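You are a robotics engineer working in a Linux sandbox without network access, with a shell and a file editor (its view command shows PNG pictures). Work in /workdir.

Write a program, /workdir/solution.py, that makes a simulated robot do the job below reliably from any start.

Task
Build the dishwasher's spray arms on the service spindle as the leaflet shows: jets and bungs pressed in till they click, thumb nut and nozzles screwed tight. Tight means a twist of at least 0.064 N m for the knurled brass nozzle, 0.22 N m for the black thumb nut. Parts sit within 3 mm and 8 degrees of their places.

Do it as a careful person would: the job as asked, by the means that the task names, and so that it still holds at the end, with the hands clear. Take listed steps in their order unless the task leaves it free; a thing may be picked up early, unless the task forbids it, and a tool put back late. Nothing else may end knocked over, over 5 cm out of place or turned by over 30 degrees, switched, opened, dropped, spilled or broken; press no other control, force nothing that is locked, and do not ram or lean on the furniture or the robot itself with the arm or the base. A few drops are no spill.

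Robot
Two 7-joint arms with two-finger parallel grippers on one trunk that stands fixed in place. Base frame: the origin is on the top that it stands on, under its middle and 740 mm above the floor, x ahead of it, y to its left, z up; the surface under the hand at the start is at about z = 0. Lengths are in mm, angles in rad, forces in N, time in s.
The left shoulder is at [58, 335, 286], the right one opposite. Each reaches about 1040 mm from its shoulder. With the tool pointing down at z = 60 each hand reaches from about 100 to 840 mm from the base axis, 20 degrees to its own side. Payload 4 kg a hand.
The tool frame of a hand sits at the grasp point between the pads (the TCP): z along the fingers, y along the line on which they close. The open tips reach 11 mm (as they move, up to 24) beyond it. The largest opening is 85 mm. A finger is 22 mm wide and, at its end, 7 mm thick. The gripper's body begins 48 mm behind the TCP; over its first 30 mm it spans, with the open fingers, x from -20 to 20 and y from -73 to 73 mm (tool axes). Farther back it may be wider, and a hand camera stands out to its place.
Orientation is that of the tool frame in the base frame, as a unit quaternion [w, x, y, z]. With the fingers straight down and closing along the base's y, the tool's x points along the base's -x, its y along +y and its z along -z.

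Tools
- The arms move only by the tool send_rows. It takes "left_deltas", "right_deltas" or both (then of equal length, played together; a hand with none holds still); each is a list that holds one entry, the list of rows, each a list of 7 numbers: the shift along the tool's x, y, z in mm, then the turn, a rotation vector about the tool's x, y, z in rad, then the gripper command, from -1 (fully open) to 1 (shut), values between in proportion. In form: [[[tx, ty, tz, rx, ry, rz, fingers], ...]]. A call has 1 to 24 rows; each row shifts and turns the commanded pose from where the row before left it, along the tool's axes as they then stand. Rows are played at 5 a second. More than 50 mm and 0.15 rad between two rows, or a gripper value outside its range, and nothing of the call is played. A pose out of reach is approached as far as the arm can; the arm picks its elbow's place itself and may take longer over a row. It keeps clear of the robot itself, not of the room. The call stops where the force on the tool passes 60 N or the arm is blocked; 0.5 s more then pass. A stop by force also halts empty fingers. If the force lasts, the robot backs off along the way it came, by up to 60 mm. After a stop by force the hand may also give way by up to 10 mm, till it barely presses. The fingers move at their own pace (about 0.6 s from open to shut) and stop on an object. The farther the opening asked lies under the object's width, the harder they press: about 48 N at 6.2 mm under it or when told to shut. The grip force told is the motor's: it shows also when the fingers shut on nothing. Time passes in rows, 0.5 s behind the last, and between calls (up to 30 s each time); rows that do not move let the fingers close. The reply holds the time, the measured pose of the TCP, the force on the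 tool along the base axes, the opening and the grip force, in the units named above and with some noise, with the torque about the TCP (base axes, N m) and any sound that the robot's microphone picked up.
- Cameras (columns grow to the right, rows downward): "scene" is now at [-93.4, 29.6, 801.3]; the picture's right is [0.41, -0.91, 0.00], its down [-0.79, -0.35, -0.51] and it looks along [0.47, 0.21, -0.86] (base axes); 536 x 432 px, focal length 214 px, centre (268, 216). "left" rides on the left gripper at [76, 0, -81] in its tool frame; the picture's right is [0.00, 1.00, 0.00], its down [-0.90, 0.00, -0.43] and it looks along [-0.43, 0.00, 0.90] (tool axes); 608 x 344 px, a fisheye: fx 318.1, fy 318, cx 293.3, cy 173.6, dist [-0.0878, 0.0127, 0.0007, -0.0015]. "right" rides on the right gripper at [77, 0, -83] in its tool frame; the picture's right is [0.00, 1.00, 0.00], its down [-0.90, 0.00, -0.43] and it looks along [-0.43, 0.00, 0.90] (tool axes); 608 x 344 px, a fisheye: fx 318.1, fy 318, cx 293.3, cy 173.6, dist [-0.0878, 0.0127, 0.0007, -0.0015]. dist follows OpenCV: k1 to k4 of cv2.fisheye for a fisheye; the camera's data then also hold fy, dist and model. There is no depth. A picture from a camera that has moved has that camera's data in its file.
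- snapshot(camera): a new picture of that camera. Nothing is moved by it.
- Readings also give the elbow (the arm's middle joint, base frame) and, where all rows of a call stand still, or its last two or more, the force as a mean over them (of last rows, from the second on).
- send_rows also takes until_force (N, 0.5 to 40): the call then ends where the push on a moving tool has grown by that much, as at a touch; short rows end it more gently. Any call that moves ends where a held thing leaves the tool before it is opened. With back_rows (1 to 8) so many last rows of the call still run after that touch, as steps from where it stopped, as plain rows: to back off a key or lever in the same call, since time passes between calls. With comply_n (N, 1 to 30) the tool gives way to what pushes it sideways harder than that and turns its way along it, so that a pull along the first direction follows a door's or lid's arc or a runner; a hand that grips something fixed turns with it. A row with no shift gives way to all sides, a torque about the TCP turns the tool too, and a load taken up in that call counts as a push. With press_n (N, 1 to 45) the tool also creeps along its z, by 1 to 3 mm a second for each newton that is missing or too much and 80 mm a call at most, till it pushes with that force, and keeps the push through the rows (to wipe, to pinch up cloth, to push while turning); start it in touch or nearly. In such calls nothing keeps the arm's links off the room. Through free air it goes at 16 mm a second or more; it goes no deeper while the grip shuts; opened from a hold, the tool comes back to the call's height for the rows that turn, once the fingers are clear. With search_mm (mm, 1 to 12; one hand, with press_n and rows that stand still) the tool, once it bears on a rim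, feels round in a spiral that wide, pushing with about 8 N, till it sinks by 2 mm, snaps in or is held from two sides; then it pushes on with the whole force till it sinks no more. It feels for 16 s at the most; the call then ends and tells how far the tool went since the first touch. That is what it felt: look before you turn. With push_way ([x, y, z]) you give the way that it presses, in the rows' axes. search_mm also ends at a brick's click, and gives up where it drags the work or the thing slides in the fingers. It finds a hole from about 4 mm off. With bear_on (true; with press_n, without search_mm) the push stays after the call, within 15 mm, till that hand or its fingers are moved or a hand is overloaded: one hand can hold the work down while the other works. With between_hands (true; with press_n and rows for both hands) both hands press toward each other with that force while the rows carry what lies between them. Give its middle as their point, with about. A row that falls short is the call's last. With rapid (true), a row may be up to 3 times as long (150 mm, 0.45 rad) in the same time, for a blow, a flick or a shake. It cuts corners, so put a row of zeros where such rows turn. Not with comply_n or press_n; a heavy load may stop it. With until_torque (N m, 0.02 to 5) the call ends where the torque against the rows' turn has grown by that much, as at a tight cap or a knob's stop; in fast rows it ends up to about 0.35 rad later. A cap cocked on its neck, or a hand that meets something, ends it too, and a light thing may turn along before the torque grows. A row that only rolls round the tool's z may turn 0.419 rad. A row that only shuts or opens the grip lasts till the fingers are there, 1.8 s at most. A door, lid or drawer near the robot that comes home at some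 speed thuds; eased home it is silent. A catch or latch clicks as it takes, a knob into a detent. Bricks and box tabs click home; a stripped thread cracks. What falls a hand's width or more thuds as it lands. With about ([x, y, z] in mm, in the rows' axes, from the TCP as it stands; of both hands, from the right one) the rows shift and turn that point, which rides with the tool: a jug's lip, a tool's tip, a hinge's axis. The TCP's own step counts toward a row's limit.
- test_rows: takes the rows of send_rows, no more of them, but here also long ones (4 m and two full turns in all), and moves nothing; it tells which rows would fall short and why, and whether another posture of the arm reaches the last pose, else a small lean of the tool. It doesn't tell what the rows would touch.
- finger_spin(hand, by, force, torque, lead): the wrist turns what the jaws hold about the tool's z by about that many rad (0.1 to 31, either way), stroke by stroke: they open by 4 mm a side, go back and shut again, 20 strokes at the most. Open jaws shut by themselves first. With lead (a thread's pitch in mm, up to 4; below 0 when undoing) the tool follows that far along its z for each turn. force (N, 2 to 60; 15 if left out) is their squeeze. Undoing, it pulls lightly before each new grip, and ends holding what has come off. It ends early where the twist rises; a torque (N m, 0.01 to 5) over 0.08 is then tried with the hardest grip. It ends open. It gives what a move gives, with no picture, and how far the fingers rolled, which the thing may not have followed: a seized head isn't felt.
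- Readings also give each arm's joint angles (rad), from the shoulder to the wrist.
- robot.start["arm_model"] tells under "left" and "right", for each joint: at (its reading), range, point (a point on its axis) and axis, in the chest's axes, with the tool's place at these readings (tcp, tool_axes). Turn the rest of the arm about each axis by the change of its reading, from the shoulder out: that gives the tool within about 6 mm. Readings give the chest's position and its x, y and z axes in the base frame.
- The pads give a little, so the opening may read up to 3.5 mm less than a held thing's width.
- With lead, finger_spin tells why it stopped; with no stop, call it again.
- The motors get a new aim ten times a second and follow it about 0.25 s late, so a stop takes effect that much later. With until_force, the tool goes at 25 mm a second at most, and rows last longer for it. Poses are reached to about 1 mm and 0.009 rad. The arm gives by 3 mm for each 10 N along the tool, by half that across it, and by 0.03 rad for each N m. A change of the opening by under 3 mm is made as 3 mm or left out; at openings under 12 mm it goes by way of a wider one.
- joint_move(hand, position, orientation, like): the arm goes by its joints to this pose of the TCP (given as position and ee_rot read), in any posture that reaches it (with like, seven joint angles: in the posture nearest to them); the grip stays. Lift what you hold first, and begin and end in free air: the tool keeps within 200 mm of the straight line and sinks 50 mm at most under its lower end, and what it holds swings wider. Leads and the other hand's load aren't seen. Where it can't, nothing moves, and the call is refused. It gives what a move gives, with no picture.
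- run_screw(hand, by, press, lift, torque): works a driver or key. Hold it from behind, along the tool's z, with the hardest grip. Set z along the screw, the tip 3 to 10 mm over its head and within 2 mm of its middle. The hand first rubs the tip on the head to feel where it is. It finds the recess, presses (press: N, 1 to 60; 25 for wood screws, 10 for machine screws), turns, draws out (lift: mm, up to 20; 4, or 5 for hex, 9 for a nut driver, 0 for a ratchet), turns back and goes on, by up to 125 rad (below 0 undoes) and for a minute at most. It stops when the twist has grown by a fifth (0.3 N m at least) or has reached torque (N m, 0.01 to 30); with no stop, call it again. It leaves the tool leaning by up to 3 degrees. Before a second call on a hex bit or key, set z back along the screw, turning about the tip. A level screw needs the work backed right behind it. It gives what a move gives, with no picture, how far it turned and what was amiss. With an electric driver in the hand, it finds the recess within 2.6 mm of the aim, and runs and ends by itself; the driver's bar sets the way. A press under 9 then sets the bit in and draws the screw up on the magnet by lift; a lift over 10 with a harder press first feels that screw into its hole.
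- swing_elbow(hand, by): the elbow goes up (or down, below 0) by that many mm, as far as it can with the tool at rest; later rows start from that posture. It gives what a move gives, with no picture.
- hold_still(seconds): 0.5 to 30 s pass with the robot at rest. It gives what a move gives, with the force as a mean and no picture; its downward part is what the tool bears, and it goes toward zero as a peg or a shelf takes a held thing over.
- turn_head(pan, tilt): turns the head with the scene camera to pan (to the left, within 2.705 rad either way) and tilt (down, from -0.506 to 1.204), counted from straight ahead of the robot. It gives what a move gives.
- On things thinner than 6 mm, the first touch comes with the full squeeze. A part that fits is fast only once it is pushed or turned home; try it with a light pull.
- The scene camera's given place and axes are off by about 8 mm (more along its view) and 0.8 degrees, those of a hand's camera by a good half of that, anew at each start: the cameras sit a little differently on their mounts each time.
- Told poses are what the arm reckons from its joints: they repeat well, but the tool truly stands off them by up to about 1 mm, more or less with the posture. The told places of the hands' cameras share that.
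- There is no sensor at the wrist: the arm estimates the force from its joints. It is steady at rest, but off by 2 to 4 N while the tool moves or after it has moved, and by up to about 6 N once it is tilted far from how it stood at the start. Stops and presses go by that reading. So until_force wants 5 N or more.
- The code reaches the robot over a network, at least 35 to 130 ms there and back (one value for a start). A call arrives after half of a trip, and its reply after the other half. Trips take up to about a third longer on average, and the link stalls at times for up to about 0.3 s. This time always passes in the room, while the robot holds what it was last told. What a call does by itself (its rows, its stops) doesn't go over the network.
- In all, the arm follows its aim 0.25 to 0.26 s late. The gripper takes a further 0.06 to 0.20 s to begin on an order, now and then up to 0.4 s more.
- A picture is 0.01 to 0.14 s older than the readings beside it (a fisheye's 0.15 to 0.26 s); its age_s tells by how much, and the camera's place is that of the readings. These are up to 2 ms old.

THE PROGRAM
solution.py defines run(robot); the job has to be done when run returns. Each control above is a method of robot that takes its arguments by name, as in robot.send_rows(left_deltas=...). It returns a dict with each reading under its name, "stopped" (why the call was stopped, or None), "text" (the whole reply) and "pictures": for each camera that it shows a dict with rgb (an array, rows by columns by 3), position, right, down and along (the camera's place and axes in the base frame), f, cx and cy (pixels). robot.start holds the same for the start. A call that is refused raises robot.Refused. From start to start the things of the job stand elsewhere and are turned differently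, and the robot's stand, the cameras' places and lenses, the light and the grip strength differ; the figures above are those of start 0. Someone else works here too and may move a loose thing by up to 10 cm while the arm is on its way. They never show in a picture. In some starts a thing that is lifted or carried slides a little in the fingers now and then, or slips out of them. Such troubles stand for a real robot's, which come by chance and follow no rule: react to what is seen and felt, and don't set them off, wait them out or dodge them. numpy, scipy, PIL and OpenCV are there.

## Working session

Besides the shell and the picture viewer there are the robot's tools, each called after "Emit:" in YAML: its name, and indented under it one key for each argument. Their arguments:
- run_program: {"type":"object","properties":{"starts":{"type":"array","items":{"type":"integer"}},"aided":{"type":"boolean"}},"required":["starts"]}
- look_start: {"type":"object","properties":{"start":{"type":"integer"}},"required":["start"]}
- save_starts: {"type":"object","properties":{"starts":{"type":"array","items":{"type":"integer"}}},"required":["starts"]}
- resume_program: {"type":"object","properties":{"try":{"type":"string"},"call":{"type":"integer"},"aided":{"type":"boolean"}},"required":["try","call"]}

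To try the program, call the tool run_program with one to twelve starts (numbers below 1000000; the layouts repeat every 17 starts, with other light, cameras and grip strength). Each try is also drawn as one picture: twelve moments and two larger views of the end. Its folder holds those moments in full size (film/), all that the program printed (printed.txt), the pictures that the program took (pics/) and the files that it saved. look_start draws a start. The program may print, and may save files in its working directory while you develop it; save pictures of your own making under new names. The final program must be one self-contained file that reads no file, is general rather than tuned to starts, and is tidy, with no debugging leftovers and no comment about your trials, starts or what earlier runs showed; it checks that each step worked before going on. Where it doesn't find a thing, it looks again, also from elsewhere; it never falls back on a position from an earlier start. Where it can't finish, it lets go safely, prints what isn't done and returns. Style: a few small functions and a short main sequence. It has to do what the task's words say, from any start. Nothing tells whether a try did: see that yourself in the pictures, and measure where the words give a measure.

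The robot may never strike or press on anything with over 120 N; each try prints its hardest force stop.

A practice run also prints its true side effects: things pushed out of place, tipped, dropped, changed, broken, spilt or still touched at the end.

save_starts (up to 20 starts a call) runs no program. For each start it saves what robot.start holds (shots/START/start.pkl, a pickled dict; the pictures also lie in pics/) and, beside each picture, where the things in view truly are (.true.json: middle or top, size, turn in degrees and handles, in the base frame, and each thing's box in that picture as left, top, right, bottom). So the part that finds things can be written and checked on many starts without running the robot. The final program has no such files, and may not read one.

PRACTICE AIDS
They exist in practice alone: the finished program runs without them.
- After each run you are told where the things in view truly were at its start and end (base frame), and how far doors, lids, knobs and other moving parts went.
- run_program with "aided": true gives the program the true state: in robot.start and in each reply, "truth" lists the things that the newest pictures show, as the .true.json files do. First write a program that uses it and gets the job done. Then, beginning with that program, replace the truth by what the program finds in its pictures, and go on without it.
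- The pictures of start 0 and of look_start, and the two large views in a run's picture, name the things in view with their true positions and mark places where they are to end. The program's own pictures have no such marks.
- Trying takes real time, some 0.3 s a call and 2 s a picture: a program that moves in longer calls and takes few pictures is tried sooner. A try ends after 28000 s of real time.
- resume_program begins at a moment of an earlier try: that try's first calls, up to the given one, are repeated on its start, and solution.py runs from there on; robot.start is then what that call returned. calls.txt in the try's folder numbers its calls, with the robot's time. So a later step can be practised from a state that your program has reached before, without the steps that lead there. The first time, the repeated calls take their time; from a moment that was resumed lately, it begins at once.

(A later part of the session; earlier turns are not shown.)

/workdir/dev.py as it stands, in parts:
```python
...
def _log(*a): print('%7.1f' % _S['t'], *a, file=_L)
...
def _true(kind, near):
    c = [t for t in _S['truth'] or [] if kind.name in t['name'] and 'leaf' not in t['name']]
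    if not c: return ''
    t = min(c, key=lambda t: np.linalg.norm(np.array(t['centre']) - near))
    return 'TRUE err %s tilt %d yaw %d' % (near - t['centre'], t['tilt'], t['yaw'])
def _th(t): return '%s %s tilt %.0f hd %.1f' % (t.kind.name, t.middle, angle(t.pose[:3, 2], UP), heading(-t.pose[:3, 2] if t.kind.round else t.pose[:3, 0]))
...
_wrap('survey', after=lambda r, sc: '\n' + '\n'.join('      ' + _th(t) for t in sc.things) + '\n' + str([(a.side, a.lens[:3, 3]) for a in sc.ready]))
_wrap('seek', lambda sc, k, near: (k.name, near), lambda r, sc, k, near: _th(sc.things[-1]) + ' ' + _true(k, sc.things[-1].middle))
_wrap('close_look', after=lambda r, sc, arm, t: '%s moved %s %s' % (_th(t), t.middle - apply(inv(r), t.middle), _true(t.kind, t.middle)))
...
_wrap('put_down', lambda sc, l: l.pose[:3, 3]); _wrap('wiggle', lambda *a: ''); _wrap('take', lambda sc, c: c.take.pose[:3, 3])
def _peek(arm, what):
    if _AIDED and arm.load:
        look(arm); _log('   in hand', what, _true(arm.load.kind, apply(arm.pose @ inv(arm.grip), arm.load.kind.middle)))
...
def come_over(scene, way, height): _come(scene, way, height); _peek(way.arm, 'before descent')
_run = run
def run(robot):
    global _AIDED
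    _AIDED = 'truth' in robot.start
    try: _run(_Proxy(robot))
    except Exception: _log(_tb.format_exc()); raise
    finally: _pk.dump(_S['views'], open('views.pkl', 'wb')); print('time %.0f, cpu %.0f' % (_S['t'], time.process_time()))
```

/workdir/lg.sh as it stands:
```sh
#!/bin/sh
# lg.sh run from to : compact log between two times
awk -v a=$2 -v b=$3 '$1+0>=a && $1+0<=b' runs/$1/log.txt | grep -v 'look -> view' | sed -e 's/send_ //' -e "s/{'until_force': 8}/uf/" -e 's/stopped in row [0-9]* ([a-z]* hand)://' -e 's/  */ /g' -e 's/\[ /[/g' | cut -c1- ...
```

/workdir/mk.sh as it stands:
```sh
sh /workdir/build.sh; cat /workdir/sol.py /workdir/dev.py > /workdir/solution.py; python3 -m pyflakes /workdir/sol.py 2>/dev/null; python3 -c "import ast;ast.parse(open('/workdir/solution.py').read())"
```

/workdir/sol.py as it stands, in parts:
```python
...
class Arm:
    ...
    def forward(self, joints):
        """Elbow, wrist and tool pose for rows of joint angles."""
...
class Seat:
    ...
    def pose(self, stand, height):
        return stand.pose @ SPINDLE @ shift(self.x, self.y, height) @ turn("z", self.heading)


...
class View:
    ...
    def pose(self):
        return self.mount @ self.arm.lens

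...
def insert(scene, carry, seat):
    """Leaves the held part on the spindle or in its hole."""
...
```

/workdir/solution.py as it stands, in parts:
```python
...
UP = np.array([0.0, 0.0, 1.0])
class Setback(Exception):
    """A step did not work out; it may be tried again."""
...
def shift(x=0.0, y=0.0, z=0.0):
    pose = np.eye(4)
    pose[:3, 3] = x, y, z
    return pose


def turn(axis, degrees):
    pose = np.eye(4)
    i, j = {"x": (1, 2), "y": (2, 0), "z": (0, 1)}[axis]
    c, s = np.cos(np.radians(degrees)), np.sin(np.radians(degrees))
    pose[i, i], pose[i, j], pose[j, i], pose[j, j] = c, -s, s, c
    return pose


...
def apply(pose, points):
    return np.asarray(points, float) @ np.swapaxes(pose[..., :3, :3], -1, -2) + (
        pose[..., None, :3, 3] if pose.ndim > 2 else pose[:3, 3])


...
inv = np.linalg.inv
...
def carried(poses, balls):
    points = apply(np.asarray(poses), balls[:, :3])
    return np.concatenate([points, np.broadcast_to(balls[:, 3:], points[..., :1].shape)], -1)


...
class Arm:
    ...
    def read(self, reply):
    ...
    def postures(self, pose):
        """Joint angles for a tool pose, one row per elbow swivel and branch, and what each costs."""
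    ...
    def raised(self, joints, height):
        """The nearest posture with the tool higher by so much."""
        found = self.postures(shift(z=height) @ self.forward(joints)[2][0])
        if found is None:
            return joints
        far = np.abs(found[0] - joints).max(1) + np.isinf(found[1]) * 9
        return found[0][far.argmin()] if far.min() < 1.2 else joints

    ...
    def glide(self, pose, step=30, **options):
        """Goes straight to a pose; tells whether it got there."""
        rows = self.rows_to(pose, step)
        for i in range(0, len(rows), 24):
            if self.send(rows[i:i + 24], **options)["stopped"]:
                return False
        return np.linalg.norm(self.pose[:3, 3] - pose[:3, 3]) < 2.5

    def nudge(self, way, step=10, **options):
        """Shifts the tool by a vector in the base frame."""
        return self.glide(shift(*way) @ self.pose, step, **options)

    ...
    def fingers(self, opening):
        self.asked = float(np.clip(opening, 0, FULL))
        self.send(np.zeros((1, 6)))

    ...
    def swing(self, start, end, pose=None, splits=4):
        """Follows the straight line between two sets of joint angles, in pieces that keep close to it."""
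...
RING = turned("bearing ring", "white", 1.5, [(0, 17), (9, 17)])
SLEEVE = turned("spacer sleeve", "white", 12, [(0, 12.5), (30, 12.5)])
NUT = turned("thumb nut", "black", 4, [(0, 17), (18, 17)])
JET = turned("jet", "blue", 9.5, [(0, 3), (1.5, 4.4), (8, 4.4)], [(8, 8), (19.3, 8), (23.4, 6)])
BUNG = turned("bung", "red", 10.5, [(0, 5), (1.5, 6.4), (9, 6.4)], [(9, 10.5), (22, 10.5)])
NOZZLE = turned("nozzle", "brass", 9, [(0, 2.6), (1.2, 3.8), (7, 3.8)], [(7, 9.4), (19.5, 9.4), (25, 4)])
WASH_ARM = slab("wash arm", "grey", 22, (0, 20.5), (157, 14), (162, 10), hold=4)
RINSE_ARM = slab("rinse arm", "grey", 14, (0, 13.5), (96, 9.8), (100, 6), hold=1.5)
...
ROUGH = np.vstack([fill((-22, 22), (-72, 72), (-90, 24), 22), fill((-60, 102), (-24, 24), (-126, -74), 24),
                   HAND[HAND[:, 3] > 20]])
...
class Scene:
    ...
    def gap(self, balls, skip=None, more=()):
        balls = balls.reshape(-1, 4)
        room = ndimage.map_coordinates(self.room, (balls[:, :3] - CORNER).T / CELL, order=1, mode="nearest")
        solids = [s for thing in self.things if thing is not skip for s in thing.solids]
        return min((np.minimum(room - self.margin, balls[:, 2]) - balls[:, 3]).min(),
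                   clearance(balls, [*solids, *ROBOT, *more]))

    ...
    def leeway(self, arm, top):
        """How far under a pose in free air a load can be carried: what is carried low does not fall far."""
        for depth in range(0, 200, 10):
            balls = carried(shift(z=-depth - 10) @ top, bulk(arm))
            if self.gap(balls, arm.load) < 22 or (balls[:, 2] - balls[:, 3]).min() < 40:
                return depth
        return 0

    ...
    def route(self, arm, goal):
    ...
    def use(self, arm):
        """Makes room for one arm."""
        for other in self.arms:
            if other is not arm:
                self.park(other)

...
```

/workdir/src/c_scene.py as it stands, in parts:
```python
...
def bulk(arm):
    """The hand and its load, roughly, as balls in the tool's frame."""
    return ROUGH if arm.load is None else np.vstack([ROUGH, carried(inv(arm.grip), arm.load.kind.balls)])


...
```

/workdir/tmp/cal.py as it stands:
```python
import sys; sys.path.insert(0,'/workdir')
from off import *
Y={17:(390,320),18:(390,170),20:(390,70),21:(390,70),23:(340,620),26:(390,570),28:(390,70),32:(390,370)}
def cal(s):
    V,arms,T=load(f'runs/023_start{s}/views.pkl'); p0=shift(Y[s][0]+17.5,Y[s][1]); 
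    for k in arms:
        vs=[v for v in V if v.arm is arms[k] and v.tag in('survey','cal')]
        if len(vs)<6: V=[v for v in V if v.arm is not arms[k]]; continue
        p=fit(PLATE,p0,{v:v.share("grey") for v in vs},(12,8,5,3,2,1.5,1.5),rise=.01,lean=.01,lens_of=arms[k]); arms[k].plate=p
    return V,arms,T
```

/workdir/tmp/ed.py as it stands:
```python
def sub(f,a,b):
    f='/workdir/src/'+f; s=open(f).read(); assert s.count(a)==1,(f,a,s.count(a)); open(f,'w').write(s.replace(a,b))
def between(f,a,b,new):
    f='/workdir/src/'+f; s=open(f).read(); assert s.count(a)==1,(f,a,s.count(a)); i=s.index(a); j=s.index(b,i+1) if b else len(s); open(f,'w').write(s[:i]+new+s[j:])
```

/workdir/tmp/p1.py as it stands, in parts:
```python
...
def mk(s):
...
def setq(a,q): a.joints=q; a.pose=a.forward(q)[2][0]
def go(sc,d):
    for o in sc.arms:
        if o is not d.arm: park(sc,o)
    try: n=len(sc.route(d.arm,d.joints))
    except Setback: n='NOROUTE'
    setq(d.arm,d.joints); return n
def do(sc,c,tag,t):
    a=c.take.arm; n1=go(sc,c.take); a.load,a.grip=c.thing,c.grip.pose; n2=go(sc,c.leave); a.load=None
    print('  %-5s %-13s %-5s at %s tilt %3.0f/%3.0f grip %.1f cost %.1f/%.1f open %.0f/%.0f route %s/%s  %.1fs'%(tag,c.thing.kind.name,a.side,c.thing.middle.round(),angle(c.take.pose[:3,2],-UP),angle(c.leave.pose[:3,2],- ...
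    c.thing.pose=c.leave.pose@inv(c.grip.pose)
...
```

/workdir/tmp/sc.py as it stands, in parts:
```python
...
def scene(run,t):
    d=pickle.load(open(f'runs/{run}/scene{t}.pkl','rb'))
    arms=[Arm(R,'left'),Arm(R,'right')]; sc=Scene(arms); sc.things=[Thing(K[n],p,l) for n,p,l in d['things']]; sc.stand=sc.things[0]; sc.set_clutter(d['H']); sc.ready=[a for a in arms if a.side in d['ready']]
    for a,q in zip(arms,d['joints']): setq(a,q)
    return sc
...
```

```bash
cd /workdir; python3 - <<'E'
s=open('dev.py').read()
a=s.index('def _peek'); b=s.index('_run = run')
s=s[:a]+s[b:]
s=s.replace("_th(sc.things[-1]) + ' ' + _true(k, sc.things[-1].middle))","_th(sc.things[-1]) + ' score %.2f ' % sc.things[-1].score + _true(k, sc.things[-1].middle))")
s=s.replace("    global _AIDED\n    _AIDED = 'truth' in robot.start\n","")
open('dev.py','w').write(s)
E
cat > drop.py <<'E'


# ======== practice harness: lets go of parts on purpose, to exercise the recoveries ========
import os as _os
_START = int(_os.getcwd().split('start')[-1]); _rng = np.random.default_rng(_START)
_left = {RING: 1, WASH_ARM: 1, JET: 3, BUNG: 2, SLEEVE: 1, RINSE_ARM: 1, NUT: 1, NOZZLE: 2}
_ROLL = _START % 2 == 0
TRIES = 6
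_bring = bring_in
def bring_in(scene, carry, seat):
    arm, way = carry.leave.arm, carry.leave
    if _left[seat.kind] > 0:
        _left[seat.kind] -= 1
        if not seat.kind.round and _ROLL:
            a = _rng.choice([-1, 1]) * (60 if _START % 4 else 115); part = arm.pose @ inv(arm.grip); m = apply(part, seat.kind.middle)
            arm.nudge(UP * (20 if abs(a) < 90 else 70), 20); part = arm.pose @ inv(arm.grip)
            for sgn in (1, -1):
                goal = part @ shift(*seat.kind.middle) @ turn('x', sgn * a) @ shift(*-seat.kind.middle) @ arm.grip
                if scene.gap(carried(goal, ROUGH), arm.load) > 5 and arm.postures(goal) is not None: break
            arm.glide(goal); _log('HARNESS rolls', a)
        else:
            scene.use(arm); depth = scene.leeway(arm, way.top)
            path = scene.route(arm, arm.raised(way.joints, -depth))
            f = _rng.uniform(0.45 if seat.kind.round else 0.1, 0.97) * (len(path) - 1); i = int(f)
            path = [*path[:i + 1], path[i] + (f - i) * (path[i + 1] - path[i])]
            for a, b in zip(path, path[1:]): arm.swing(a, b)
        _log('HARNESS drops', seat.kind.name, apply(arm.pose @ inv(arm.grip), seat.kind.middle))
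        arm.fingers(arm.opening + 14)
        raise Setback('harness: not let go')
    _bring(scene, carry, seat)
_persist = persist
def persist(scene, seat, step):
    try: _persist(scene, seat, step)
    except Setback as e:
        print('HARNESS skips', seat.kind.name, e); _log('HARNESS skips', seat.kind.name, e)
        scene.lost = []; scene.things = [t for t in scene.things if not t.gone]
        if seat.kind is WASH_ARM: raise
E
cat > mkd.sh <<'E'
sh /workdir/mk.sh; cat /workdir/drop.py >> /workdir/solution.py
E
sh mkd.sh; sed -i 's/^def go(sc,d):/def go(sc,d):\n    if d.arm.load:\n        a=d.arm; print("      leeway",a.low0,sc.leeway(a,d.top),end=" "); setq(a,a.raised(a.joints,-a.low0)); g=a.raised(d.joints,-sc.leeway(a,d.top)); p=sc.route(a,g); print([int(a.forward(q)[2][0,2,3]) for q in p])/; s/a.load,a.grip=c.thing,c.grip.pose; n2/a.load,a.grip=c.thing,c.grip.pose; a.low0=sc.leeway(a,c.take.top); n2/' tmp/p1.py; python3 tmp/p1.py 17 21 | cut -c1-150
```

```text
--- 17 (390, 320)
      leeway 70 0 [108, 108, 178]
  clear jet           left  at [443. 381.  16.] tilt   0/  0 grip 0.7 cost 1.0/3.4 open 14/14 route 2/3  1.5s
      leeway 30 110 [148, 148, 68]
  clear nozzle        left  at [405. 280.  18.] tilt  10/ 10 grip 0.9 cost 1.2/2.6 open 14/14 route 2/3  1.5s
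      leeway 100 0 [74, 74, 174]
  build bearing ring  left  at [503. -30.   5.] tilt  32/ 32 grip 0.6 cost 0.9/0.9 open 14/14 route 2/3  1.0s
      leeway 110 10 [67, 193, 167]
  build wash arm      right at [244. 311.  11.] tilt   0/  0 grip 0.7 cost 0.9/1.3 open 14/14 route 3/3  0.3s
      leeway 100 20 [77, 146, 143]
  build jet           left  at [330. 680.   8.] tilt  21/ 69 grip 0.0 cost 0.3/1.1 open 14/14 route 2/3  0.6s
      leeway 40 20 [137, 217, 223, 143]
  build jet           left  at [515. 488.   8.] tilt  21/ 69 grip 0.0 cost 0.5/1.6 open 14/14 route 2/3  0.9s
      leeway 100 50 [77, 157, 193, 113]
  build jet           left  at [247. 658.   8.] tilt  21/ 69 grip 0.0 cost 0.8/1.0 open 14/14 route 4/3  0.6s
      leeway 60 50 [118, 182, 111]
  build jet           left  at [304. 261.   8.] tilt  16/ 74 grip 0.0 cost 1.3/1.0 open 7/14 route 3/3  0.9s
      leeway 100 50 [77, 157, 193, 113]
  build jet           left  at [444. 603.   8.] tilt  21/ 69 grip 0.0 cost 1.2/1.2 open 7/14 route 3/3  0.6s
      leeway 30 100 [148, 178, 108, 78]
  move  jet           right at [323. 358.   8.] tilt  16/ 16 grip 1.4 cost 2.1/3.4 open 14/14 route 5/2  3.0s
      leeway 110 40 [68, 173, 119]
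  build jet           right at [420. -70.   8.] tilt  10/ 80 grip 0.0 cost 0.7/0.9 open 14/14 route 3/3  0.9s
      leeway 100 50 [79, 129]
  build bung          left  at [472. 542.  11.] tilt   0/  0 grip 0.0 cost 0.1/0.3 open 14/14 route 2/3  1.9s
      leeway 0 50 [177, 177, 127]
  build bung          right at [154. 381.  11.] tilt  18/ 18 grip 0.4 cost 0.7/1.0 open 14/14 route 3/3  2.2s
      leeway 60 0 [117, 177]
  build spacer sleeve right at [318. 128.  15.] tilt  18/ 18 grip 0.4 cost 0.6/0.5 open 14/14 route 2/2  2.8s
      leeway 110 10 [68, 148, 168]
  build rinse arm     left  at [292.  28.   7.] tilt   0/  0 grip 0.4 cost 0.7/0.9 open 14/14 route 2/3  0.3s
      leeway 100 30 [76, 145, 171]
  build thumb nut     left  at [182. 153.   9.] tilt  18/ 18 grip 0.4 cost 1.1/0.5 open 14/14 route 2/2  1.7s
      leeway 100 30 [77, 157, 236, 156]
  build nozzle        left  at [302. 189.  10.] tilt  21/ 69 grip 0.0 cost 0.5/0.6 open 14/14 route 2/3  0.9s
      leeway 110 10 [68, 148, 252, 172]
  build nozzle        left  at [240. -40.   9.] tilt  10/ 80 grip 0.0 cost 0.8/0.4 open 14/14 route 2/4  1.0s
--- 21 (390, 70)
      leeway 30 100 [149, 149, 79]
  clear jet           left  at [371. 119.  16.] tilt   0/  0 grip 0.0 cost 0.5/1.8 open 14/14 route 3/3  1.9s
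      leeway 80 110 [99, 99, 69]
  clear jet           left  at [362. 227.  16.] tilt   0/  0 grip 0.5 cost 1.3/2.6 open 14/14 route 2/3  1.4s
      leeway 0 0 [174, 174, 174]
  build bearing ring  left  at [135.  34.   5.] tilt  32/ 32 grip 0.6 cost 0.9/1.0 open 14/14 route 2/3  1.6s
      leeway 0 10 [177, 177, 167]
  build wash arm      right at [149. 137.  11.] tilt   0/  0 grip 0.7 cost 0.9/1.2 open 14/14 route 2/3  0.4s
      leeway 110 10 [68, 121, 149]
  build jet           left  at [480. 401.   8.] tilt  10/ 80 grip 0.0 cost 0.4/0.4 open 14/14 route 3/3  0.9s
      leeway 100 50 [77, 107, 143, 113]
  build jet           left  at [263.  59.   8.] tilt  21/ 69 grip 0.0 cost 0.6/1.0 open 14/14 route 4/2  0.9s
      leeway 110 50 [68, 178, 109]
  build jet           left  at [510. 311.   8.] tilt  10/ 80 grip 0.0 cost 0.7/1.0 open 14/14 route 3/3  0.8s
      leeway 110 50 [68, 228, 269, 109]
  build jet           right at [239. 219.   8.] tilt  10/ 80 grip 0.0 cost 0.5/0.5 open 14/14 route 2/4  0.9s
      leeway 100 50 [77, 115, 113]
  build jet           left  at [307. 441.   8.] tilt  21/ 69 grip 0.0 cost 1.2/0.4 open 14/14 route 3/2  0.7s
      leeway 100 100 [73, 131, 73]
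  move  jet           left  at [163. 253.   8.] tilt  40/ 40 grip 0.8 cost 1.8/3.1 open 14/14 route 2/2  2.1s
      leeway 100 50 [77, 237, 273, 113]
  build jet           left  at [480. 401.   8.] tilt  21/ 69 grip 0.0 cost 0.8/0.8 open 14/14 route 2/4  1.0s
      leeway 100 50 [74, 74, 127]
  build bung          left  at [355. 384.  12.] tilt  34/ 18 grip 0.4 cost 0.8/0.8 open 14/14 route 2/3  3.1s
      leeway 100 100 [73, 73, 73]
  move  bung          left  at [224. 378.  11.] tilt  40/ 40 grip 0.8 cost 1.2/3.4 open 14/14 route 2/3  1.6s
      leeway 100 50 [75, 235, 277, 117]
  build bung          left  at [480. 431.  10.] tilt  32/ 58 grip 0.5 cost 1.3/1.1 open 14/14 route 2/4  0.8s
      leeway 100 0 [78, 78, 178]
  build spacer sleeve right at [ 481. -356.   15.] tilt   0/  0 grip 0.0 cost 0.3/0.7 open 14/14 route 3/3  2.8s
      leeway 110 10 [68, 150, 168]
  build rinse arm     left  at [ 220. -163.    7.] tilt   0/  0 grip 0.4 cost 0.7/0.9 open 14/14 route 2/2  0.5s
      leeway 110 30 [68, 148, 169]
  build thumb nut     left  at [157. -90.   9.] tilt   0/  0 grip 0.0 cost 0.3/0.1 open 14/14 route 2/2  1.8s
      leeway 40 20 [138, 218, 244, 164]
  build nozzle        left  at [519. 158.  10.] tilt  16/ 74 grip 0.0 cost 1.7/0.4 open 7/14 route 2/4  1.0s
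      leeway 70 110 [109, 109, 69]
  move  nozzle        left  at [312. -34.  10.] tilt   0/  0 grip 0.5 cost 0.9/2.2 open 14/14 route 3/3  2.3s
      leeway 110 20 [68, 218, 164]
  build nozzle        left  at [270. -49.   9.] tilt  16/ 74 grip 0.0 cost 0.5/0.8 open 14/14 route 2/3  1.0s
```

```bash
cd /workdir; python3 - <<'E'
import sys; sys.path.insert(0,'/workdir/tmp')
from ed import *
between('c_scene.py','    def leeway(','    def route(','''    def leeway(self, arm, top):
        """How far under a pose a load can be carried in free air: what is carried low does not fall far."""
        for depth in range(0, 250, 10):
            balls = carried(shift(z=-depth - 10) @ top, bulk(arm))
            if self.gap(balls, arm.load) < 22 or (balls[:, 2] - balls[:, 3]).min() < 40:
                return depth
        return 0

    def paths(self, arm, start, goal):
        """Ways from one set of joint angles to another; with a load, the low ones come first."""
        if arm.load:
            vias = np.linspace(start, goal, 5)[1:-1]
            lifts = [260 - pose[2, 3] - self.leeway(arm, shift(z=260 - pose[2, 3]) @ pose) for pose in arm.forward(vias)[2]]
            for more in sorted(product((0, 30, 70), repeat=3), key=sum):
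                yield [start, *map(arm.raised, vias, np.add(lifts, more)), goal]
        yield [start, goal]
        for height in (80, 160, 260):
            yield [start, arm.raised((start + goal) / 2, height), goal]
            yield [start, arm.raised(start, height), arm.raised(goal, height), goal]
        for spread in np.linspace(0.2, 0.9, 150):
            via = np.clip((start + goal) / 2 + self.dice.normal(0, spread, 7), arm.low + 0.2, arm.high - 0.2)
            yield [start, arm.raised(start, 160), via, arm.raised(goal, 160), goal]

''')
E
python3 tmp/p1.py 17 21 | cut -c1-150 | paste - - | awk '{$1="";print}' | cut -c1-140
```

```text
 17 (390, 320) leeway 70 0 [108, 99, 69, 69, 178]
 jet left at [443. 381. 16.] tilt 0/ 0 grip 0.7 cost 1.0/3.4 open 14/14 route 2/5 1.5s leeway 30 110 [148, 99, 89, 69, 68]
 nozzle left at [405. 280. 18.] tilt 10/ 10 grip 0.9 cost 1.2/2.6 open 14/14 route 2/5 1.7s leeway 100 0 [74, 69, 89, 139, 174]
 bearing ring left at [503. -30. 5.] tilt 32/ 32 grip 0.6 cost 0.9/0.9 open 14/14 route 2/5 1.3s leeway 110 10 [67, 69, 149, 169, 167]
 wash arm right at [244. 311. 11.] tilt 0/ 0 grip 0.7 cost 0.9/1.3 open 14/14 route 3/5 0.3s leeway 100 20 [77, 89, 139, 129, 143]
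 jet left at [330. 680. 8.] tilt 21/ 69 grip 0.0 cost 0.3/1.1 open 14/14 route 2/5 0.7s leeway 40 20 [137, 139, 169, 169, 143]
 jet left at [515. 488. 8.] tilt 21/ 69 grip 0.0 cost 0.5/1.6 open 14/14 route 2/5 1.0s leeway 100 50 [77, 157, 193, 113]
 jet left at [247. 658. 8.] tilt 21/ 69 grip 0.0 cost 0.8/1.0 open 14/14 route 3/5 0.7s leeway 60 50 [118, 129, 139, 139, 111]
 jet left at [304. 261. 8.] tilt 16/ 74 grip 0.0 cost 1.3/1.0 open 7/14 route 3/5 0.9s leeway 100 50 [77, 89, 119, 129, 113]
 jet left at [444. 603. 8.] tilt 21/ 69 grip 0.0 cost 1.2/1.2 open 7/14 route 3/5 0.6s leeway 30 100 [148, 179, 119, 79, 78]
 jet right at [323. 358. 8.] tilt 16/ 16 grip 1.4 cost 2.1/3.4 open 14/14 route 5/5 3.1s leeway 110 40 [68, 79, 79, 149, 119]
 jet right at [420. -70. 8.] tilt 10/ 80 grip 0.0 cost 0.7/0.9 open 14/14 route 3/5 1.0s leeway 100 50 [79, 79, 99, 119, 129]
 bung left at [472. 542. 11.] tilt 0/ 0 grip 0.0 cost 0.1/0.3 open 14/14 route 2/5 2.1s leeway 0 50 [177, 79, 149, 129, 127]
 bung right at [154. 381. 11.] tilt 18/ 18 grip 0.4 cost 0.7/1.0 open 14/14 route 3/5 2.5s leeway 60 0 [117, 129, 129, 169, 177]
 spacer sleeve right at [318. 128. 15.] tilt 18/ 18 grip 0.4 cost 0.6/0.5 open 14/14 route 2/5 2.9s leeway 110 10 [68, 99, 149, 159, 168]
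 rinse arm left at [292. 28. 7.] tilt 0/ 0 grip 0.4 cost 0.7/0.9 open 14/14 route 2/5 0.3s leeway 100 30 [76, 69, 99, 169, 171]
 thumb nut left at [182. 153. 9.] tilt 18/ 18 grip 0.4 cost 1.1/0.5 open 14/14 route 2/5 1.9s leeway 100 30 [77, 139, 159, 159, 156]
 nozzle left at [302. 189. 10.] tilt 21/ 69 grip 0.0 cost 0.5/0.6 open 14/14 route 2/5 0.9s leeway 110 10 [68, 69, 89, 199, 172]
 nozzle left at [240. -40. 9.] tilt 10/ 80 grip 0.0 cost 0.8/0.4 open 14/14 route 2/5 1.0s --- 21 (390, 70)
 30 100 [149, 99, 99, 69, 79] clear jet left at [371. 119. 16.] tilt 0/ 0 grip 0.0 cost 0.5/1.8 open 14/14 route 3/5 1.9s
 80 110 [99, 89, 69, 69, 69] clear jet left at [362. 227. 16.] tilt 0/ 0 grip 0.5 cost 1.3/2.6 open 14/14 route 2/5 1.4s
 0 0 [174, 69, 69, 159, 174] build bearing ring left at [135. 34. 5.] tilt 32/ 32 grip 0.6 cost 0.9/1.0 open 14/14 route 2/5 1.5s
 0 10 [177, 149, 179, 169, 167] build wash arm right at [149. 137. 11.] tilt 0/ 0 grip 0.7 cost 0.9/1.2 open 14/14 route 2/5 0.5s
 110 10 [68, 89, 119, 149, 149] build jet left at [480. 401. 8.] tilt 10/ 80 grip 0.0 cost 0.4/0.4 open 14/14 route 3/5 0.9s
 100 50 [77, 89, 99, 139, 113] build jet left at [263. 59. 8.] tilt 21/ 69 grip 0.0 cost 0.6/1.0 open 14/14 route 4/5 1.0s
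 110 50 [68, 79, 119, 119, 109] build jet left at [510. 311. 8.] tilt 10/ 80 grip 0.0 cost 0.7/1.0 open 14/14 route 3/5 0.9s
 110 50 [68, 89, 169, 249, 109] build jet right at [239. 219. 8.] tilt 10/ 80 grip 0.0 cost 0.5/0.5 open 14/14 route 2/5 1.0s
 100 50 [77, 89, 99, 119, 113] build jet left at [307. 441. 8.] tilt 21/ 69 grip 0.0 cost 1.2/0.4 open 14/14 route 3/5 0.8s
 100 100 [73, 69, 99, 69, 73] move jet left at [163. 253. 8.] tilt 40/ 40 grip 0.8 cost 1.8/3.1 open 14/14 route 2/5 2.3s
 100 50 [77, 89, 159, 229, 113] build jet left at [480. 401. 8.] tilt 21/ 69 grip 0.0 cost 0.8/0.8 open 14/14 route 2/5 0.9s
 100 50 [74, 79, 79, 109, 127] build bung left at [355. 384. 12.] tilt 34/ 18 grip 0.4 cost 0.8/0.8 open 14/14 route 2/5 3.2s
 100 100 [73, 69, 69, 69, 73] move bung left at [224. 378. 11.] tilt 40/ 40 grip 0.8 cost 1.2/3.4 open 14/14 route 2/5 1.8s
 100 50 [75, 79, 129, 169, 117] build bung left at [480. 431. 10.] tilt 32/ 58 grip 0.5 cost 1.3/1.1 open 14/14 route 2/5 0.9s
 100 0 [78, 79, 99, 149, 178] build spacer sleeve right at [ 481. -356. 15.] tilt 0/ 0 grip 0.0 cost 0.3/0.7 open 14/14 route 3/5 3.0s
 110 10 [68, 89, 129, 159, 168] build rinse arm left at [ 220. -163. 7.] tilt 0/ 0 grip 0.4 cost 0.7/0.9 open 14/14 route 2/5 0.5s
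 110 30 [68, 69, 89, 169, 169] build thumb nut left at [157. -90. 9.] tilt 0/ 0 grip 0.0 cost 0.3/0.1 open 14/14 route 2/5 1.8s
 40 20 [138, 109, 149, 219, 164] build nozzle left at [519. 158. 10.] tilt 16/ 74 grip 0.0 cost 1.7/0.4 open 7/14 route 2/5 0.9s
 70 110 [109, 99, 99, 89, 69] move nozzle left at [312. -34. 10.] tilt 0/ 0 grip 0.5 cost 0.9/2.2 open 14/14 route 3/5 2.5s
 110 20 [68, 139, 209, 169, 164] build nozzle left at [270. -49. 9.] tilt 16/ 74 grip 0.0 cost 0.5/0.8 open 14/14 route 2/5 1.0s
```

```bash
cd /workdir; python3 - <<'E'
import sys; sys.path.insert(0,'/workdir/tmp')
from ed import *
sub('c_scene.py','''        for depth in range(0, 250, 10):
''','''        need = min(22, self.gap(carried(top, bulk(arm)), arm.load) - 1)
        for depth in range(0, 250, 10):
''')
sub('c_scene.py','''arm.load) < 22 or''','''arm.load) < need or''')
E
sh mkd.sh
```

```text
(no output)
```

Emit:
run_program:
  starts: [18,20,21,23]
  aided: true

```text
start 18: the program ran to its end; ended at 602 s after 213 calls; force stops 0; side effects: none; picture: runs/035_start18/film.png
truly, at the start (base frame, mm): bearing ring middle [395.0, -112.0, 5.0], turned -52.0 degrees; grey wash arm middle [210.0, 134.0, 11.0], turned -86.0 degrees; spacer sleeve middle [279.0, 108.0, 15.0], turned 171.0 degrees; steel rinse arm middle [311.0, -192.0, 7.0], turned 90.0 degrees; blue jet middle [302.0, 234.0, 8.0], turned 123.0 degrees; blue jet middle [273.0, 544.0, 8.0], turned 40.0 degrees; blue jet middle [418.0, 278.0, 16.0], turned -94.0 degrees; blue jet middle [295.0, 331.0, 8.0], turned -122.0 degrees; blue jet middle [441.0, 207.0, 16.0], turned 14.0 degrees; blue jet middle [425.0, 99.0, 16.0], turned 98.0 degrees; red bung middle [384.0, 547.0, 11.0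], turned -129.0 degrees; red bung middle [190.0, 375.0, 11.0], turned 110.0 degrees; knurled brass nozzle middle [422.0, -26.0, 9.0], turned 105.0 degrees; knurled brass nozzle middle [386.0, -223.0, 10.0], turned 164.0 degrees; black thumb nut middle [317.0, -42.0, 9.0], turned 148.0 degrees; spray arm leaflet middle [632.0, 286.0, 133.0], turned -82.0 degrees
truly, at the end (base frame, mm): bearing ring middle [390.0, 170.0, 33.0], turned 2.0 degrees; grey wash arm middle [128.0, 138.0, 11.0], turned -88.0 degrees; spacer sleeve middle [279.0, 108.0, 15.0], turned 171.0 degrees; steel rinse arm middle [311.0, -192.0, 7.0], turned 90.0 degrees; blue jet middle [302.0, 234.0, 8.0], turned 123.0 degrees; blue jet middle [273.0, 544.0, 8.0], turned 40.0 degrees; blue jet middle [480.0, -160.0, 8.0], turned 151.0 degrees; blue jet middle [295.0, 331.0, 8.0], turned -122.0 degrees; blue jet middle [183.0, -100.0, 8.0], turned 0.0 degrees; red bung middle [384.0, 547.0, 11.0], turned -129.0 degrees; red bung middle [190.0, 375.0, 11.0], turned 110.0 degrees; knurled brass nozzle middle [422.0, -26.0, 9.0], turned 105.0 degrees; knurled brass nozzle middle [386.0, -223.0, 10.0], turned 164.0 degrees; black thumb nut middle [317.0, -42.0, 9.0], turned 148.0 degrees; orange beaker middle [262.0, -825.0, 40.0], turned 0.0 degrees; small blue beaker rack middle [312.0, -620.0, 57.0], turned -90.0 degrees
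215 setback: the bearing ring slipped
285 setback: the wash arm slipped
305 setback: no hand gets at the wash arm
370 setback: no hand gets at the wash arm
434 setback: no hand gets at the wash arm
498 setback: no hand gets at the wash arm
566 setback: no hand gets at the wash arm
HARNESS skips wash arm no hand gets at the wash arm
Stopped, as no hand gets at the wash arm. Not done: wash arm, jet, jet, jet, jet, jet, jet, bung, bung, spacer sleeve, rinse arm, thumb nut, nozzle, nozzle
time 602, cpu 230

start 20: the program ran to its end; ended at 215 s after 112 calls; force stops 0; side effects: none; picture: runs/035_start20/film.png
truly, at the start (base frame, mm): bearing ring middle [253.0, -77.0, 5.0], turned 86.0 degrees; grey wash arm middle [170.0, 116.0, 11.0], turned -60.0 degrees; spacer sleeve middle [361.0, -279.0, 15.0], turned -112.0 degrees; steel rinse arm middle [472.0, -316.0, 7.0], turned 97.0 degrees; blue jet middle [465.0, 385.0, 8.0], turned 125.0 degrees; blue jet middle [474.0, 303.0, 8.0], turned -59.0 degrees; blue jet middle [515.0, 150.0, 8.0], turned -138.0 degrees; blue jet middle [233.0, 303.0, 8.0], turned 123.0 degrees; blue jet middle [425.0, 14.0, 16.0], turned 69.0 degrees; blue jet middle [497.0, 197.0, 8.0], turned -4.0 degrees; red bung middle [157.0, 351.0, 11.0], turned -125.0 degrees; red bung middle [356.0, 425.0, 11.0], turned 132.0 degrees; knurled brass nozzle middle [242.0, -196.0, 10.0], turned 41.0 degrees; knurled brass nozzle middle [403.0, -173.0, 9.0], turned 178.0 degrees; black thumb nut middle [206.0, -290.0, 9.0], turned 156.0 degrees; spray arm leaflet middle [627.0, 181.0, 133.0], turned -89.0 degrees
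truly, at the end (base frame, mm): bearing ring middle [389.0, 70.0, 33.0], turned -162.0 degrees; grey wash arm middle [174.0, 124.0, 11.0], turned -61.0 degrees; spacer sleeve middle [361.0, -279.0, 15.0], turned -112.0 degrees; steel rinse arm middle [472.0, -316.0, 7.0], turned 97.0 degrees; blue jet middle [465.0, 385.0, 8.0], turned 125.0 degrees; blue jet middle [474.0, 303.0, 8.0], turned -59.0 degrees; blue jet middle [515.0, 150.0, 8.0], turned -138.0 degrees; blue jet middle [233.0, 303.0, 8.0], turned 123.0 degrees; blue jet middle [245.0, 154.0, 8.0], turned -59.0 degrees; blue jet middle [497.0, 197.0, 8.0], turned -4.0 degrees; red bung middle [157.0, 351.0, 11.0], turned -125.0 degrees; red bung middle [356.0, 425.0, 11.0], turned 132.0 degrees; knurled brass nozzle middle [242.0, -196.0, 10.0], turned 41.0 degrees; knurled brass nozzle middle [403.0, -173.0, 9.0], turned 178.0 degrees; black thumb nut middle [206.0, -290.0, 9.0], turned 156.0 degrees
153 setback: the bearing ring slipped
213 setback: the wash arm slipped
215 setback: no free way for the right arm
215 setback: no free way for the right arm
215 setback: no free way for the right arm
215 setback: no free way for the right arm
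215 setback: no free way for the right arm
HARNESS skips wash arm no free way for the right arm
Stopped, as no free way for the right arm. Not done: wash arm, jet, jet, jet, jet, jet, jet, bung, bung, spacer sleeve, rinse arm, thumb nut, nozzle, nozzle
time 215, cpu 27

start 21: the program ran to its end; ended at 2601 s after 1234 calls; force stops 0; side effects: none; picture: runs/035_start21/film.png
truly, at the start (base frame, mm): bearing ring middle [135.0, 34.0, 5.0], turned 47.0 degrees; grey wash arm middle [150.0, 137.0, 11.0], turned 7.0 degrees; spacer sleeve middle [482.0, -356.0, 15.0], turned 115.0 degrees; steel rinse arm middle [221.0, -163.0, 7.0], turned -83.0 degrees; blue jet middle [362.0, 226.0, 16.0], turned 127.0 degrees; blue jet middle [371.0, 119.0, 16.0], turned 81.0 degrees; blue jet middle [308.0, 440.0, 8.0], turned -71.0 degrees; blue jet middle [239.0, 218.0, 8.0], turned -103.0 degrees; blue jet middle [164.0, 251.0, 8.0], turned -78.0 degrees; blue jet middle [264.0, 59.0, 8.0], turned 76.0 degrees; red bung middle [355.0, 382.0, 11.0], turned 147.0 degrees; red bung middle [225.0, 375.0, 10.0], turned -105.0 degrees; knurled brass nozzle middle [518.0, 158.0, 10.0], turned 178.0 degrees; knurled brass nozzle middle [313.0, -34.0, 10.0], turned -137.0 degrees; black thumb nut middle [156.0, -91.0, 9.0], turned 170.0 degrees; spray arm leaflet middle [653.0, 56.0, 133.0], turned -91.0 degrees
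truly, at the end (base frame, mm): grey wash arm middle [390.0, 70.0, 48.0], turned -90.0 degrees; spacer sleeve middle [390.0, 71.0, 74.0], turned -168.0 degrees; steel rinse arm middle [390.0, 70.0, 96.0], turned 0.0 degrees; blue jet middle [390.0, 25.0, 63.0], turned -37.0 degrees; blue jet middle [391.0, -10.0, 63.0], turned -139.0 degrees; blue jet middle [391.0, -43.0, 63.0], turned -57.0 degrees; red bung middle [391.0, -76.0, 62.0], turned -74.0 degrees; knurled brass nozzle middle [478.0, 401.0, 9.0], turned 120.0 degrees; black thumb nut middle [390.0, 70.0, 112.0], turned 77.0 degrees; small blue beaker rack middle [312.0, -720.0, 57.0], turned -90.0 degrees; long divider middle [335.0, -522.0, 36.0], turned 0.0 degrees; orange beaker middle [262.0, -925.0, 40.0], turned 0.0 degrees; orange beaker middle [350.0, -925.0, 40.0], turned 0.0 degrees; short divider middle [335.0, -470.0, 36.0], turned 0.0 degrees; hold-down grid middle [475.0, -720.0, 14.0], turned -90.0 degrees; orange beaker middle [438.0, -925.0, 40.0], turned 0.0 degrees
192 setback: the bearing ring slipped
259 setback: the wash arm slipped
345 setback: the jet does not lie as it did
385 setback: the jet slipped
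423 setback: the jet slipped
469 setback: the jet slipped
670 setback: the jet does not lie as it did
983 setback: the bung slipped
1031 setback: the bung does not lie as it did
1067 setback: the bung slipped
1276 setback: the spacer sleeve slipped
1361 setback: the rinse arm slipped
1425 setback: the thumb nut slipped
1786 setback: the nozzle slipped
1857 setback: the nozzle slipped
1946 setback: the nozzle does not lie as it did
1974 setback: the nozzle slipped
2038 setback: the nozzle does not go down
2122 setback: the nozzle does not go down
HARNESS skips nozzle the nozzle does not go down
2202 setback: the nozzle does not go down
2275 setback: the nozzle does not go down
2320 setback: the nozzle slipped
2419 setback: the nozzle does not go down
2498 setback: the nozzle does not go down
2576 setback: the nozzle does not go down
HARNESS skips nozzle the nozzle does not go down
time 2601, cpu 112

start 23: the program ran to its end; ended at 4661 s after 2296 calls; force stops 0; side effects: wa jet0 on the floor; wa bung1 on the floor; picture: runs/035_start23/film.png
truly, at the start (base frame, mm): bearing ring middle [198.0, 680.0, 5.0], turned -49.0 degrees; grey wash arm middle [102.0, 517.0, 11.0], turned 159.0 degrees; spacer sleeve middle [473.0, 692.0, 15.0], turned -57.0 degrees; steel rinse arm middle [300.0, 311.0, 7.0], turned -92.0 degrees; blue jet middle [145.0, 900.0, 8.0], turned -29.0 degrees; blue jet middle [413.0, 685.0, 16.0], turned -60.0 degrees; blue jet middle [366.0, 554.0, 16.0], turned 152.0 degrees; blue jet middle [313.0, 573.0, 16.0], turned 49.0 degrees; blue jet middle [431.0, 863.0, 8.0], turned -128.0 degrees; blue jet middle [258.0, 651.0, 8.0], turned 65.0 degrees; red bung middle [166.0, 854.0, 11.0], turned 66.0 degrees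; red bung middle [169.0, 774.0, 11.0], turned -9.0 degrees; knurled brass nozzle middle [381.0, 621.0, 18.0], turned 2.0 degrees; knurled brass nozzle middle [372.0, 714.0, 18.0], turned 94.0 degrees; black thumb nut middle [472.0, 333.0, 9.0], turned 10.0 degrees; long divider middle [285.0, 28.0, 36.0], turned 0.0 degrees
truly, at the end (base frame, mm): grey wash arm middle [340.0, 620.0, 48.0], turned 90.0 degrees; spacer sleeve middle [340.0, 620.0, 74.0], turned -142.0 degrees; steel rinse arm middle [435.0, 539.0, 14.0], turned -50.0 degrees; blue jet middle [339.0, 507.0, 63.0], turned -176.0 degrees; blue jet middle [339.0, 540.0, 63.0], turned 52.0 degrees; blue jet middle [340.0, 665.0, 63.0], turned 111.0 degrees; blue jet middle [339.0, 575.0, 63.0], turned -73.0 degrees; blue jet middle [340.0, 733.0, 63.0], turned -16.0 degrees; red bung middle [339.0, 474.0, 61.0], turned -78.0 degrees; knurled brass nozzle middle [232.0, 610.0, 10.0], turned -49.0 degrees; knurled brass nozzle middle [90.0, -204.0, 10.0], turned 79.0 degrees; orange beaker middle [212.0, -463.0, 40.0], turned 0.0 degrees; orange beaker middle [300.0, -463.0, 40.0], turned 0.0 degrees; orange beaker middle [388.0, -463.0, 40.0], turned 0.0 degrees; orange beaker middle [212.0, -375.0, 40.0], turned 0.0 degrees; orange beaker middle [300.0, -375.0, 40.0], turned 0.0 degrees
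230 setback: the bearing ring slipped
327 setback: the wash arm slipped
401 setback: the jet slipped
435 setback: the jet slipped
466 setback: the jet does not lie as it did
650 setback: the jet slipped
864 setback: the jet does not lie as it did
1034 setback: a jet is not to be found
1201 setback: a jet is not to be found
1376 setback: a jet is not to be found
1559 setback: a jet is not to be found
1743 setback: a jet is not to be found
HARNESS skips jet a jet is not to be found
1851 setback: the jet does not lie as it did
1995 setback: the bung does not lie as it did
2065 setback: the bung does not lie as it did
2233 setback: a bung is not to be found
2396 setback: a bung is not to be found
2579 setback: a bung is not to be found
2758 setback: a bung is not to be found
HARNESS skips bung a bung is not to be found
2822 setback: the bung slipped
2861 setback: the bung slipped
2961 setback: the spacer sleeve slipped
3011 setback: the spacer sleeve does not lie as it did
3077 setback: the rinse arm slipped
3102 setback: something is in the hand's way
3107 setback: something is in the hand's way
3112 setback: something is in the hand's way
3118 setback: the rinse arm does not lie as it did
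3156 setback: the rinse arm does not lie as it did
HARNESS skips rinse arm the rinse arm does not lie as it did
3176 setback: the thumb nut slipped
3359 setback: the thumb nut does not lie as it did
3548 setback: the fingers do not get round the thumb nut
3724 setback: no hand gets at the thumb nut
3745 setback: no hand gets at the thumb nut
3958 setback: no hand gets at the thumb nut
HARNESS skips thumb nut no hand gets at the thumb nut
3972 setback: the nozzle does not lie as it did
4014 setback: the nozzle slipped
4054 setback: the nozzle slipped
4119 setback: the nozzle is not on its thread
4168 setback: the nozzle does not lie as it did
4227 setback: the nozzle is not on its thread
HARNESS skips nozzle the nozzle is not on its thread
4310 setback: the nozzle is not on its thread
4365 setback: the nozzle is not on its thread
4428 setback: the nozzle is not on its thread
4521 setback: the nozzle is not on its thread
4574 setback: the nozzle does not lie as it did
4654 setback: the nozzle is not on its thread
HARNESS skips nozzle the nozzle is not on its thread
time 4661, cpu 158
```

```bash
cd /workdir
./lg.sh 035_start23 560 870 150 | cut -c1-150 | grep -v "send_\|uf" | head -70
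```

```text
 561.3 #294 joint l [180.8 608.1 134.6] F [-0.2 0. -0.9] w 84.8 g0 
 562.1 #295 l [180.9 608.2 134.4] F [-0.3 0. -0.9] w 84.8 g0 
 567.8 #297 joint l [283.5 543.3 195.6] F [-0.6 -1.2 -0.4] w 84.8 g0 
 568.6 #298 l [283.4 543.3 195.4] F [-0.8 -1.3 -0.4] w 84.8 g0 
 574.1 #300 joint l [439.6 661.8 188.7] F [0.4 0.7 -0.7] w 84.8 g0 
 574.9 #301 l [439.5 661.8 188.8] F [0.6 0.7 -0.6] w 84.8 g0 
 580.5 #303 joint l [491.8 608.1 187.9] F [0.3 0.1 -1.2] w 84.8 g0 
 581.3 #304 l [491.8 608.2 188.2] F [0.2 0.2 -1.1] w 84.8 g0 
 589.5 #306 joint l [196.6 461.3 211.8] F [0.1 -0.4 -1.2] w 84.8 g0 
 590.3 #307 l [196.7 461.3 211.8] F [0.2 -0.5 -1.2] w 84.8 g0 
 597.6 #309 joint l [251.4 405.7 188.7] F [-0.6 0.7 -0.6] w 84.8 g0 
 598.4 #310 l [251.4 405.6 188.6] F [-0.6 0.8 -0.7] w 84.8 g0 
 605.5 #312 joint l [450. 463.7 211.6] F [0.3 -0.9 -0.1] w 84.8 g0 
 606.3 #313 l [449.8 463.6 211.3] F [0.2 -0.7 0. ] w 84.8 g0 
 613.5 #315 joint l [488.1 398.5 188.6] F [0.1 -0.7 -0.8] w 84.8 g0 
 614.3 #316 l [488. 398.5 188.6] F [0.1 -0.7 -0.7] w 84.8 g0 
 619.0 #318 joint l [243.4 248. 188. ] F [-0.4 0.4 -0.3] w 84.8 g0 
 619.8 #319 l [243.4 248. 188.1] F [-0.6 0.1 0.1] w 84.8 g0 
 624.0 #321 joint l [216.7 177.3 188.3] F [0.3 0. -0.5] w 84.8 g0 
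 624.8 #322 l [216.9 177.1 188.5] F [0.3 -0.4 -0.4] w 84.8 g0 
 624.8 seek -> jet [109.4 242. 8. ] tilt 90 hd 148.7 score 0.88 TRUE err [-0.6 0. -0. ] tilt 90 yaw 58 (2.7s)
 624.8 fit_part ('jet', 0, 45)
 624.8 plan_building -> jet [480. 229.7 8. ] tilt 90 hd -150.0 by left tilt 10/80 grip 0.0 cost 0.9/1.0 spare 14/14 to [325.1 676.9 75.5] (0.4s)
 624.8 take [490.2 235.6 27. ]
 628.0 #324 joint l [344.9 162.7 267.8] F [-0.2 -0.8 -1.5] w 84.8 g0 
 630.2 #325 joint l [490.8 235.8 178.7] F [0.4 -0.5 -0.5] w 84.8 g0 
 631.8 #326 l [489.6 236.1 72.1] F [0.1 -1. -0.5] w 30.4 g0 
 631.8 close_look -> jet [479.3 230.5 8. ] tilt 90 hd -149.4 moved [-0.7 0.8 -0. ] TRUE err [0.3 -1.5 -0. ] tilt 90 yaw 120 (0.1s)
 633.2 #328 l [489.3 236.4 56.2] F [-0.2 0.7 -1. ] w 30.4 g0 
 636.7 #330 l [489.2 236.4 27.1] F [0.3 -0.3 -0.5] w 15.6 g17 
 637.9 #331 l [490.4 236.1 39.4] F [-0.6 -0.9 -2.6] w 15.6 g17 
 638.9 #332 l [490.3 236.5 68.9] F [0.8 -1.5 -1.1] w 15.6 g17 
 638.9 insert ('jet', 0, 45, array([325.1, 676.9, 75.5]))
 641.9 #333 joint l [469.4 349. 159.8] F [0.9 1.4 -1.1] w 15.6 g17 
 645.0 #334 joint l [443.8 445.6 130.4] F [-0.5 -0.4 -0.8] w 15.6 g17 
 647.6 #335 joint l [407.2 554.1 199.8] F [0. 1.4 0.2] w 15.6 g17 
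 648.8 #336 joint l [398.5 574.6 191.2] F [-0.1 0.2 -0.5] w 15.6 g17 
 648.8 HARNESS drops jet [401. 557.9 176.5]
 650.0 #337 l [398.6 574.6 191.1] F [0.1 0. -0.5] w 30.0 g0 heard: thud
 650.0 !! SETBACK the jet slipped
 650.0 seek ('jet', array([401.1, 557.9, 176.4]))
 655.3 #338 joint l [387.6 570.6 246. ] F [-0.1 -0.9 -0.4] w 30.0 g0 
 659.5 #339 joint l [381.4 597. 188.4] F [-0.1 -0.9 -0.6] w 30.0 g0 
 660.9 #340 l [381.9 596.6 188.5] F [0. -1. -0.6] w 85.2 g0 
 667.4 #342 joint l [444.2 555.4 211.4] F [0.6 -1.3 -1.6] w 85.2 g0 
 668.1 #343 l [444.2 555.5 211.5] F [0.8 -1.3 -1.6] w 85.2 g0 
 674.1 #345 joint l [176. 590.6 133.7] F [1.3 -0.6 0.2] w 85.2 g0 
 674.8 #346 l [176.1 590.6 133.7] F [1.2 -0.6 0.3] w 85.2 g0 
 678.3 #348 joint l [433.9 659.5 187.8] F [-0.8 -0.4 -1.5] w 85.2 g0 
 679.1 #349 l [433.5 659.7 188.1] F [-0.9 -0.2 -1.3] w 85.2 g0 
 684.5 #351 joint l [495. 623.7 199.9] F [0.6 -1.3 -1. ] w 85.2 g0 
 685.3 #352 l [494.9 623.8 200. ] F [0.5 -1.2 -1.2] w 85.2 g0 
 689.9 #354 joint l [179.2 722.2 124.5] F [1.6 -1.2 -0.5] w 85.2 g0 
 690.7 #355 l [179.5 722.2 124.3] F [1.6 -1. -0.5] w 85.2 g0 
 694.2 #357 joint l [271.2 713.4 175.2] F [1. -1.5 -1.6] w 85.2 g0 
 696.7 #358 joint l [333.7 695.8 134.2] F [0.7 -0.6 -0.7] w 85.2 g0 
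 697.5 #359 l [333.6 695.9 134.1] F [0.6 -0.5 -0.8] w 85.2 g0 
 701.5 #361 joint l [427.4 527.2 234.1] F [0. -0.7 -2.1] w 85.2 g0 
 703.5 #362 joint l [448.2 463.6 211.7] F [-0.3 -0.2 -0.5] w 85.2 g0 
 704.3 #363 l [448.1 463.2 211.3] F [-0.3 -0.1 -0.4] w 85.2 g0 
 712.7 #365 joint l [484.8 394. 211.1] F [0.2 -0.5 -0.4] w 85.2 g0 
 713.5 #366 l [484.8 394. 211.2] F [0.1 -0.5 -0.4] w 85.2 g0 
 720.2 #368 joint l [180.1 651.4 188.2] F [0.5 -0.5 -0.5] w 85.2 g0 
 720.9 #369 l [180.4 651.5 188.3] F [0.4 -0.5 -0.5] w 85.2 g0 
 726.2 #371 joint l [253.2 634.5 200.2] F [-0.2 -0.3 -1.3] w 85.2 g0 
 727.0 #372 l [253. 634.5 200.1] F [-0.3 -0.4 -1.5] w 85.2 g0 
 731.9 #374 joint l [203.1 462.4 188.2] F [0.3 0.4 -0.3] w 85.2 g0 
 732.7 #375 l [203.2 462.5 188.2] F [0.2 0.5 -0.2] w 85.2 g0 
 737.7 #377 joint l [251. 400.8 199.9] F [-1.1 -0.8 -1.2] w 85.2 g0 
 738.5 #378 l [251. 400.9 199.9] F [-1. -0.6 -1.1] w 85.2 g0 
```

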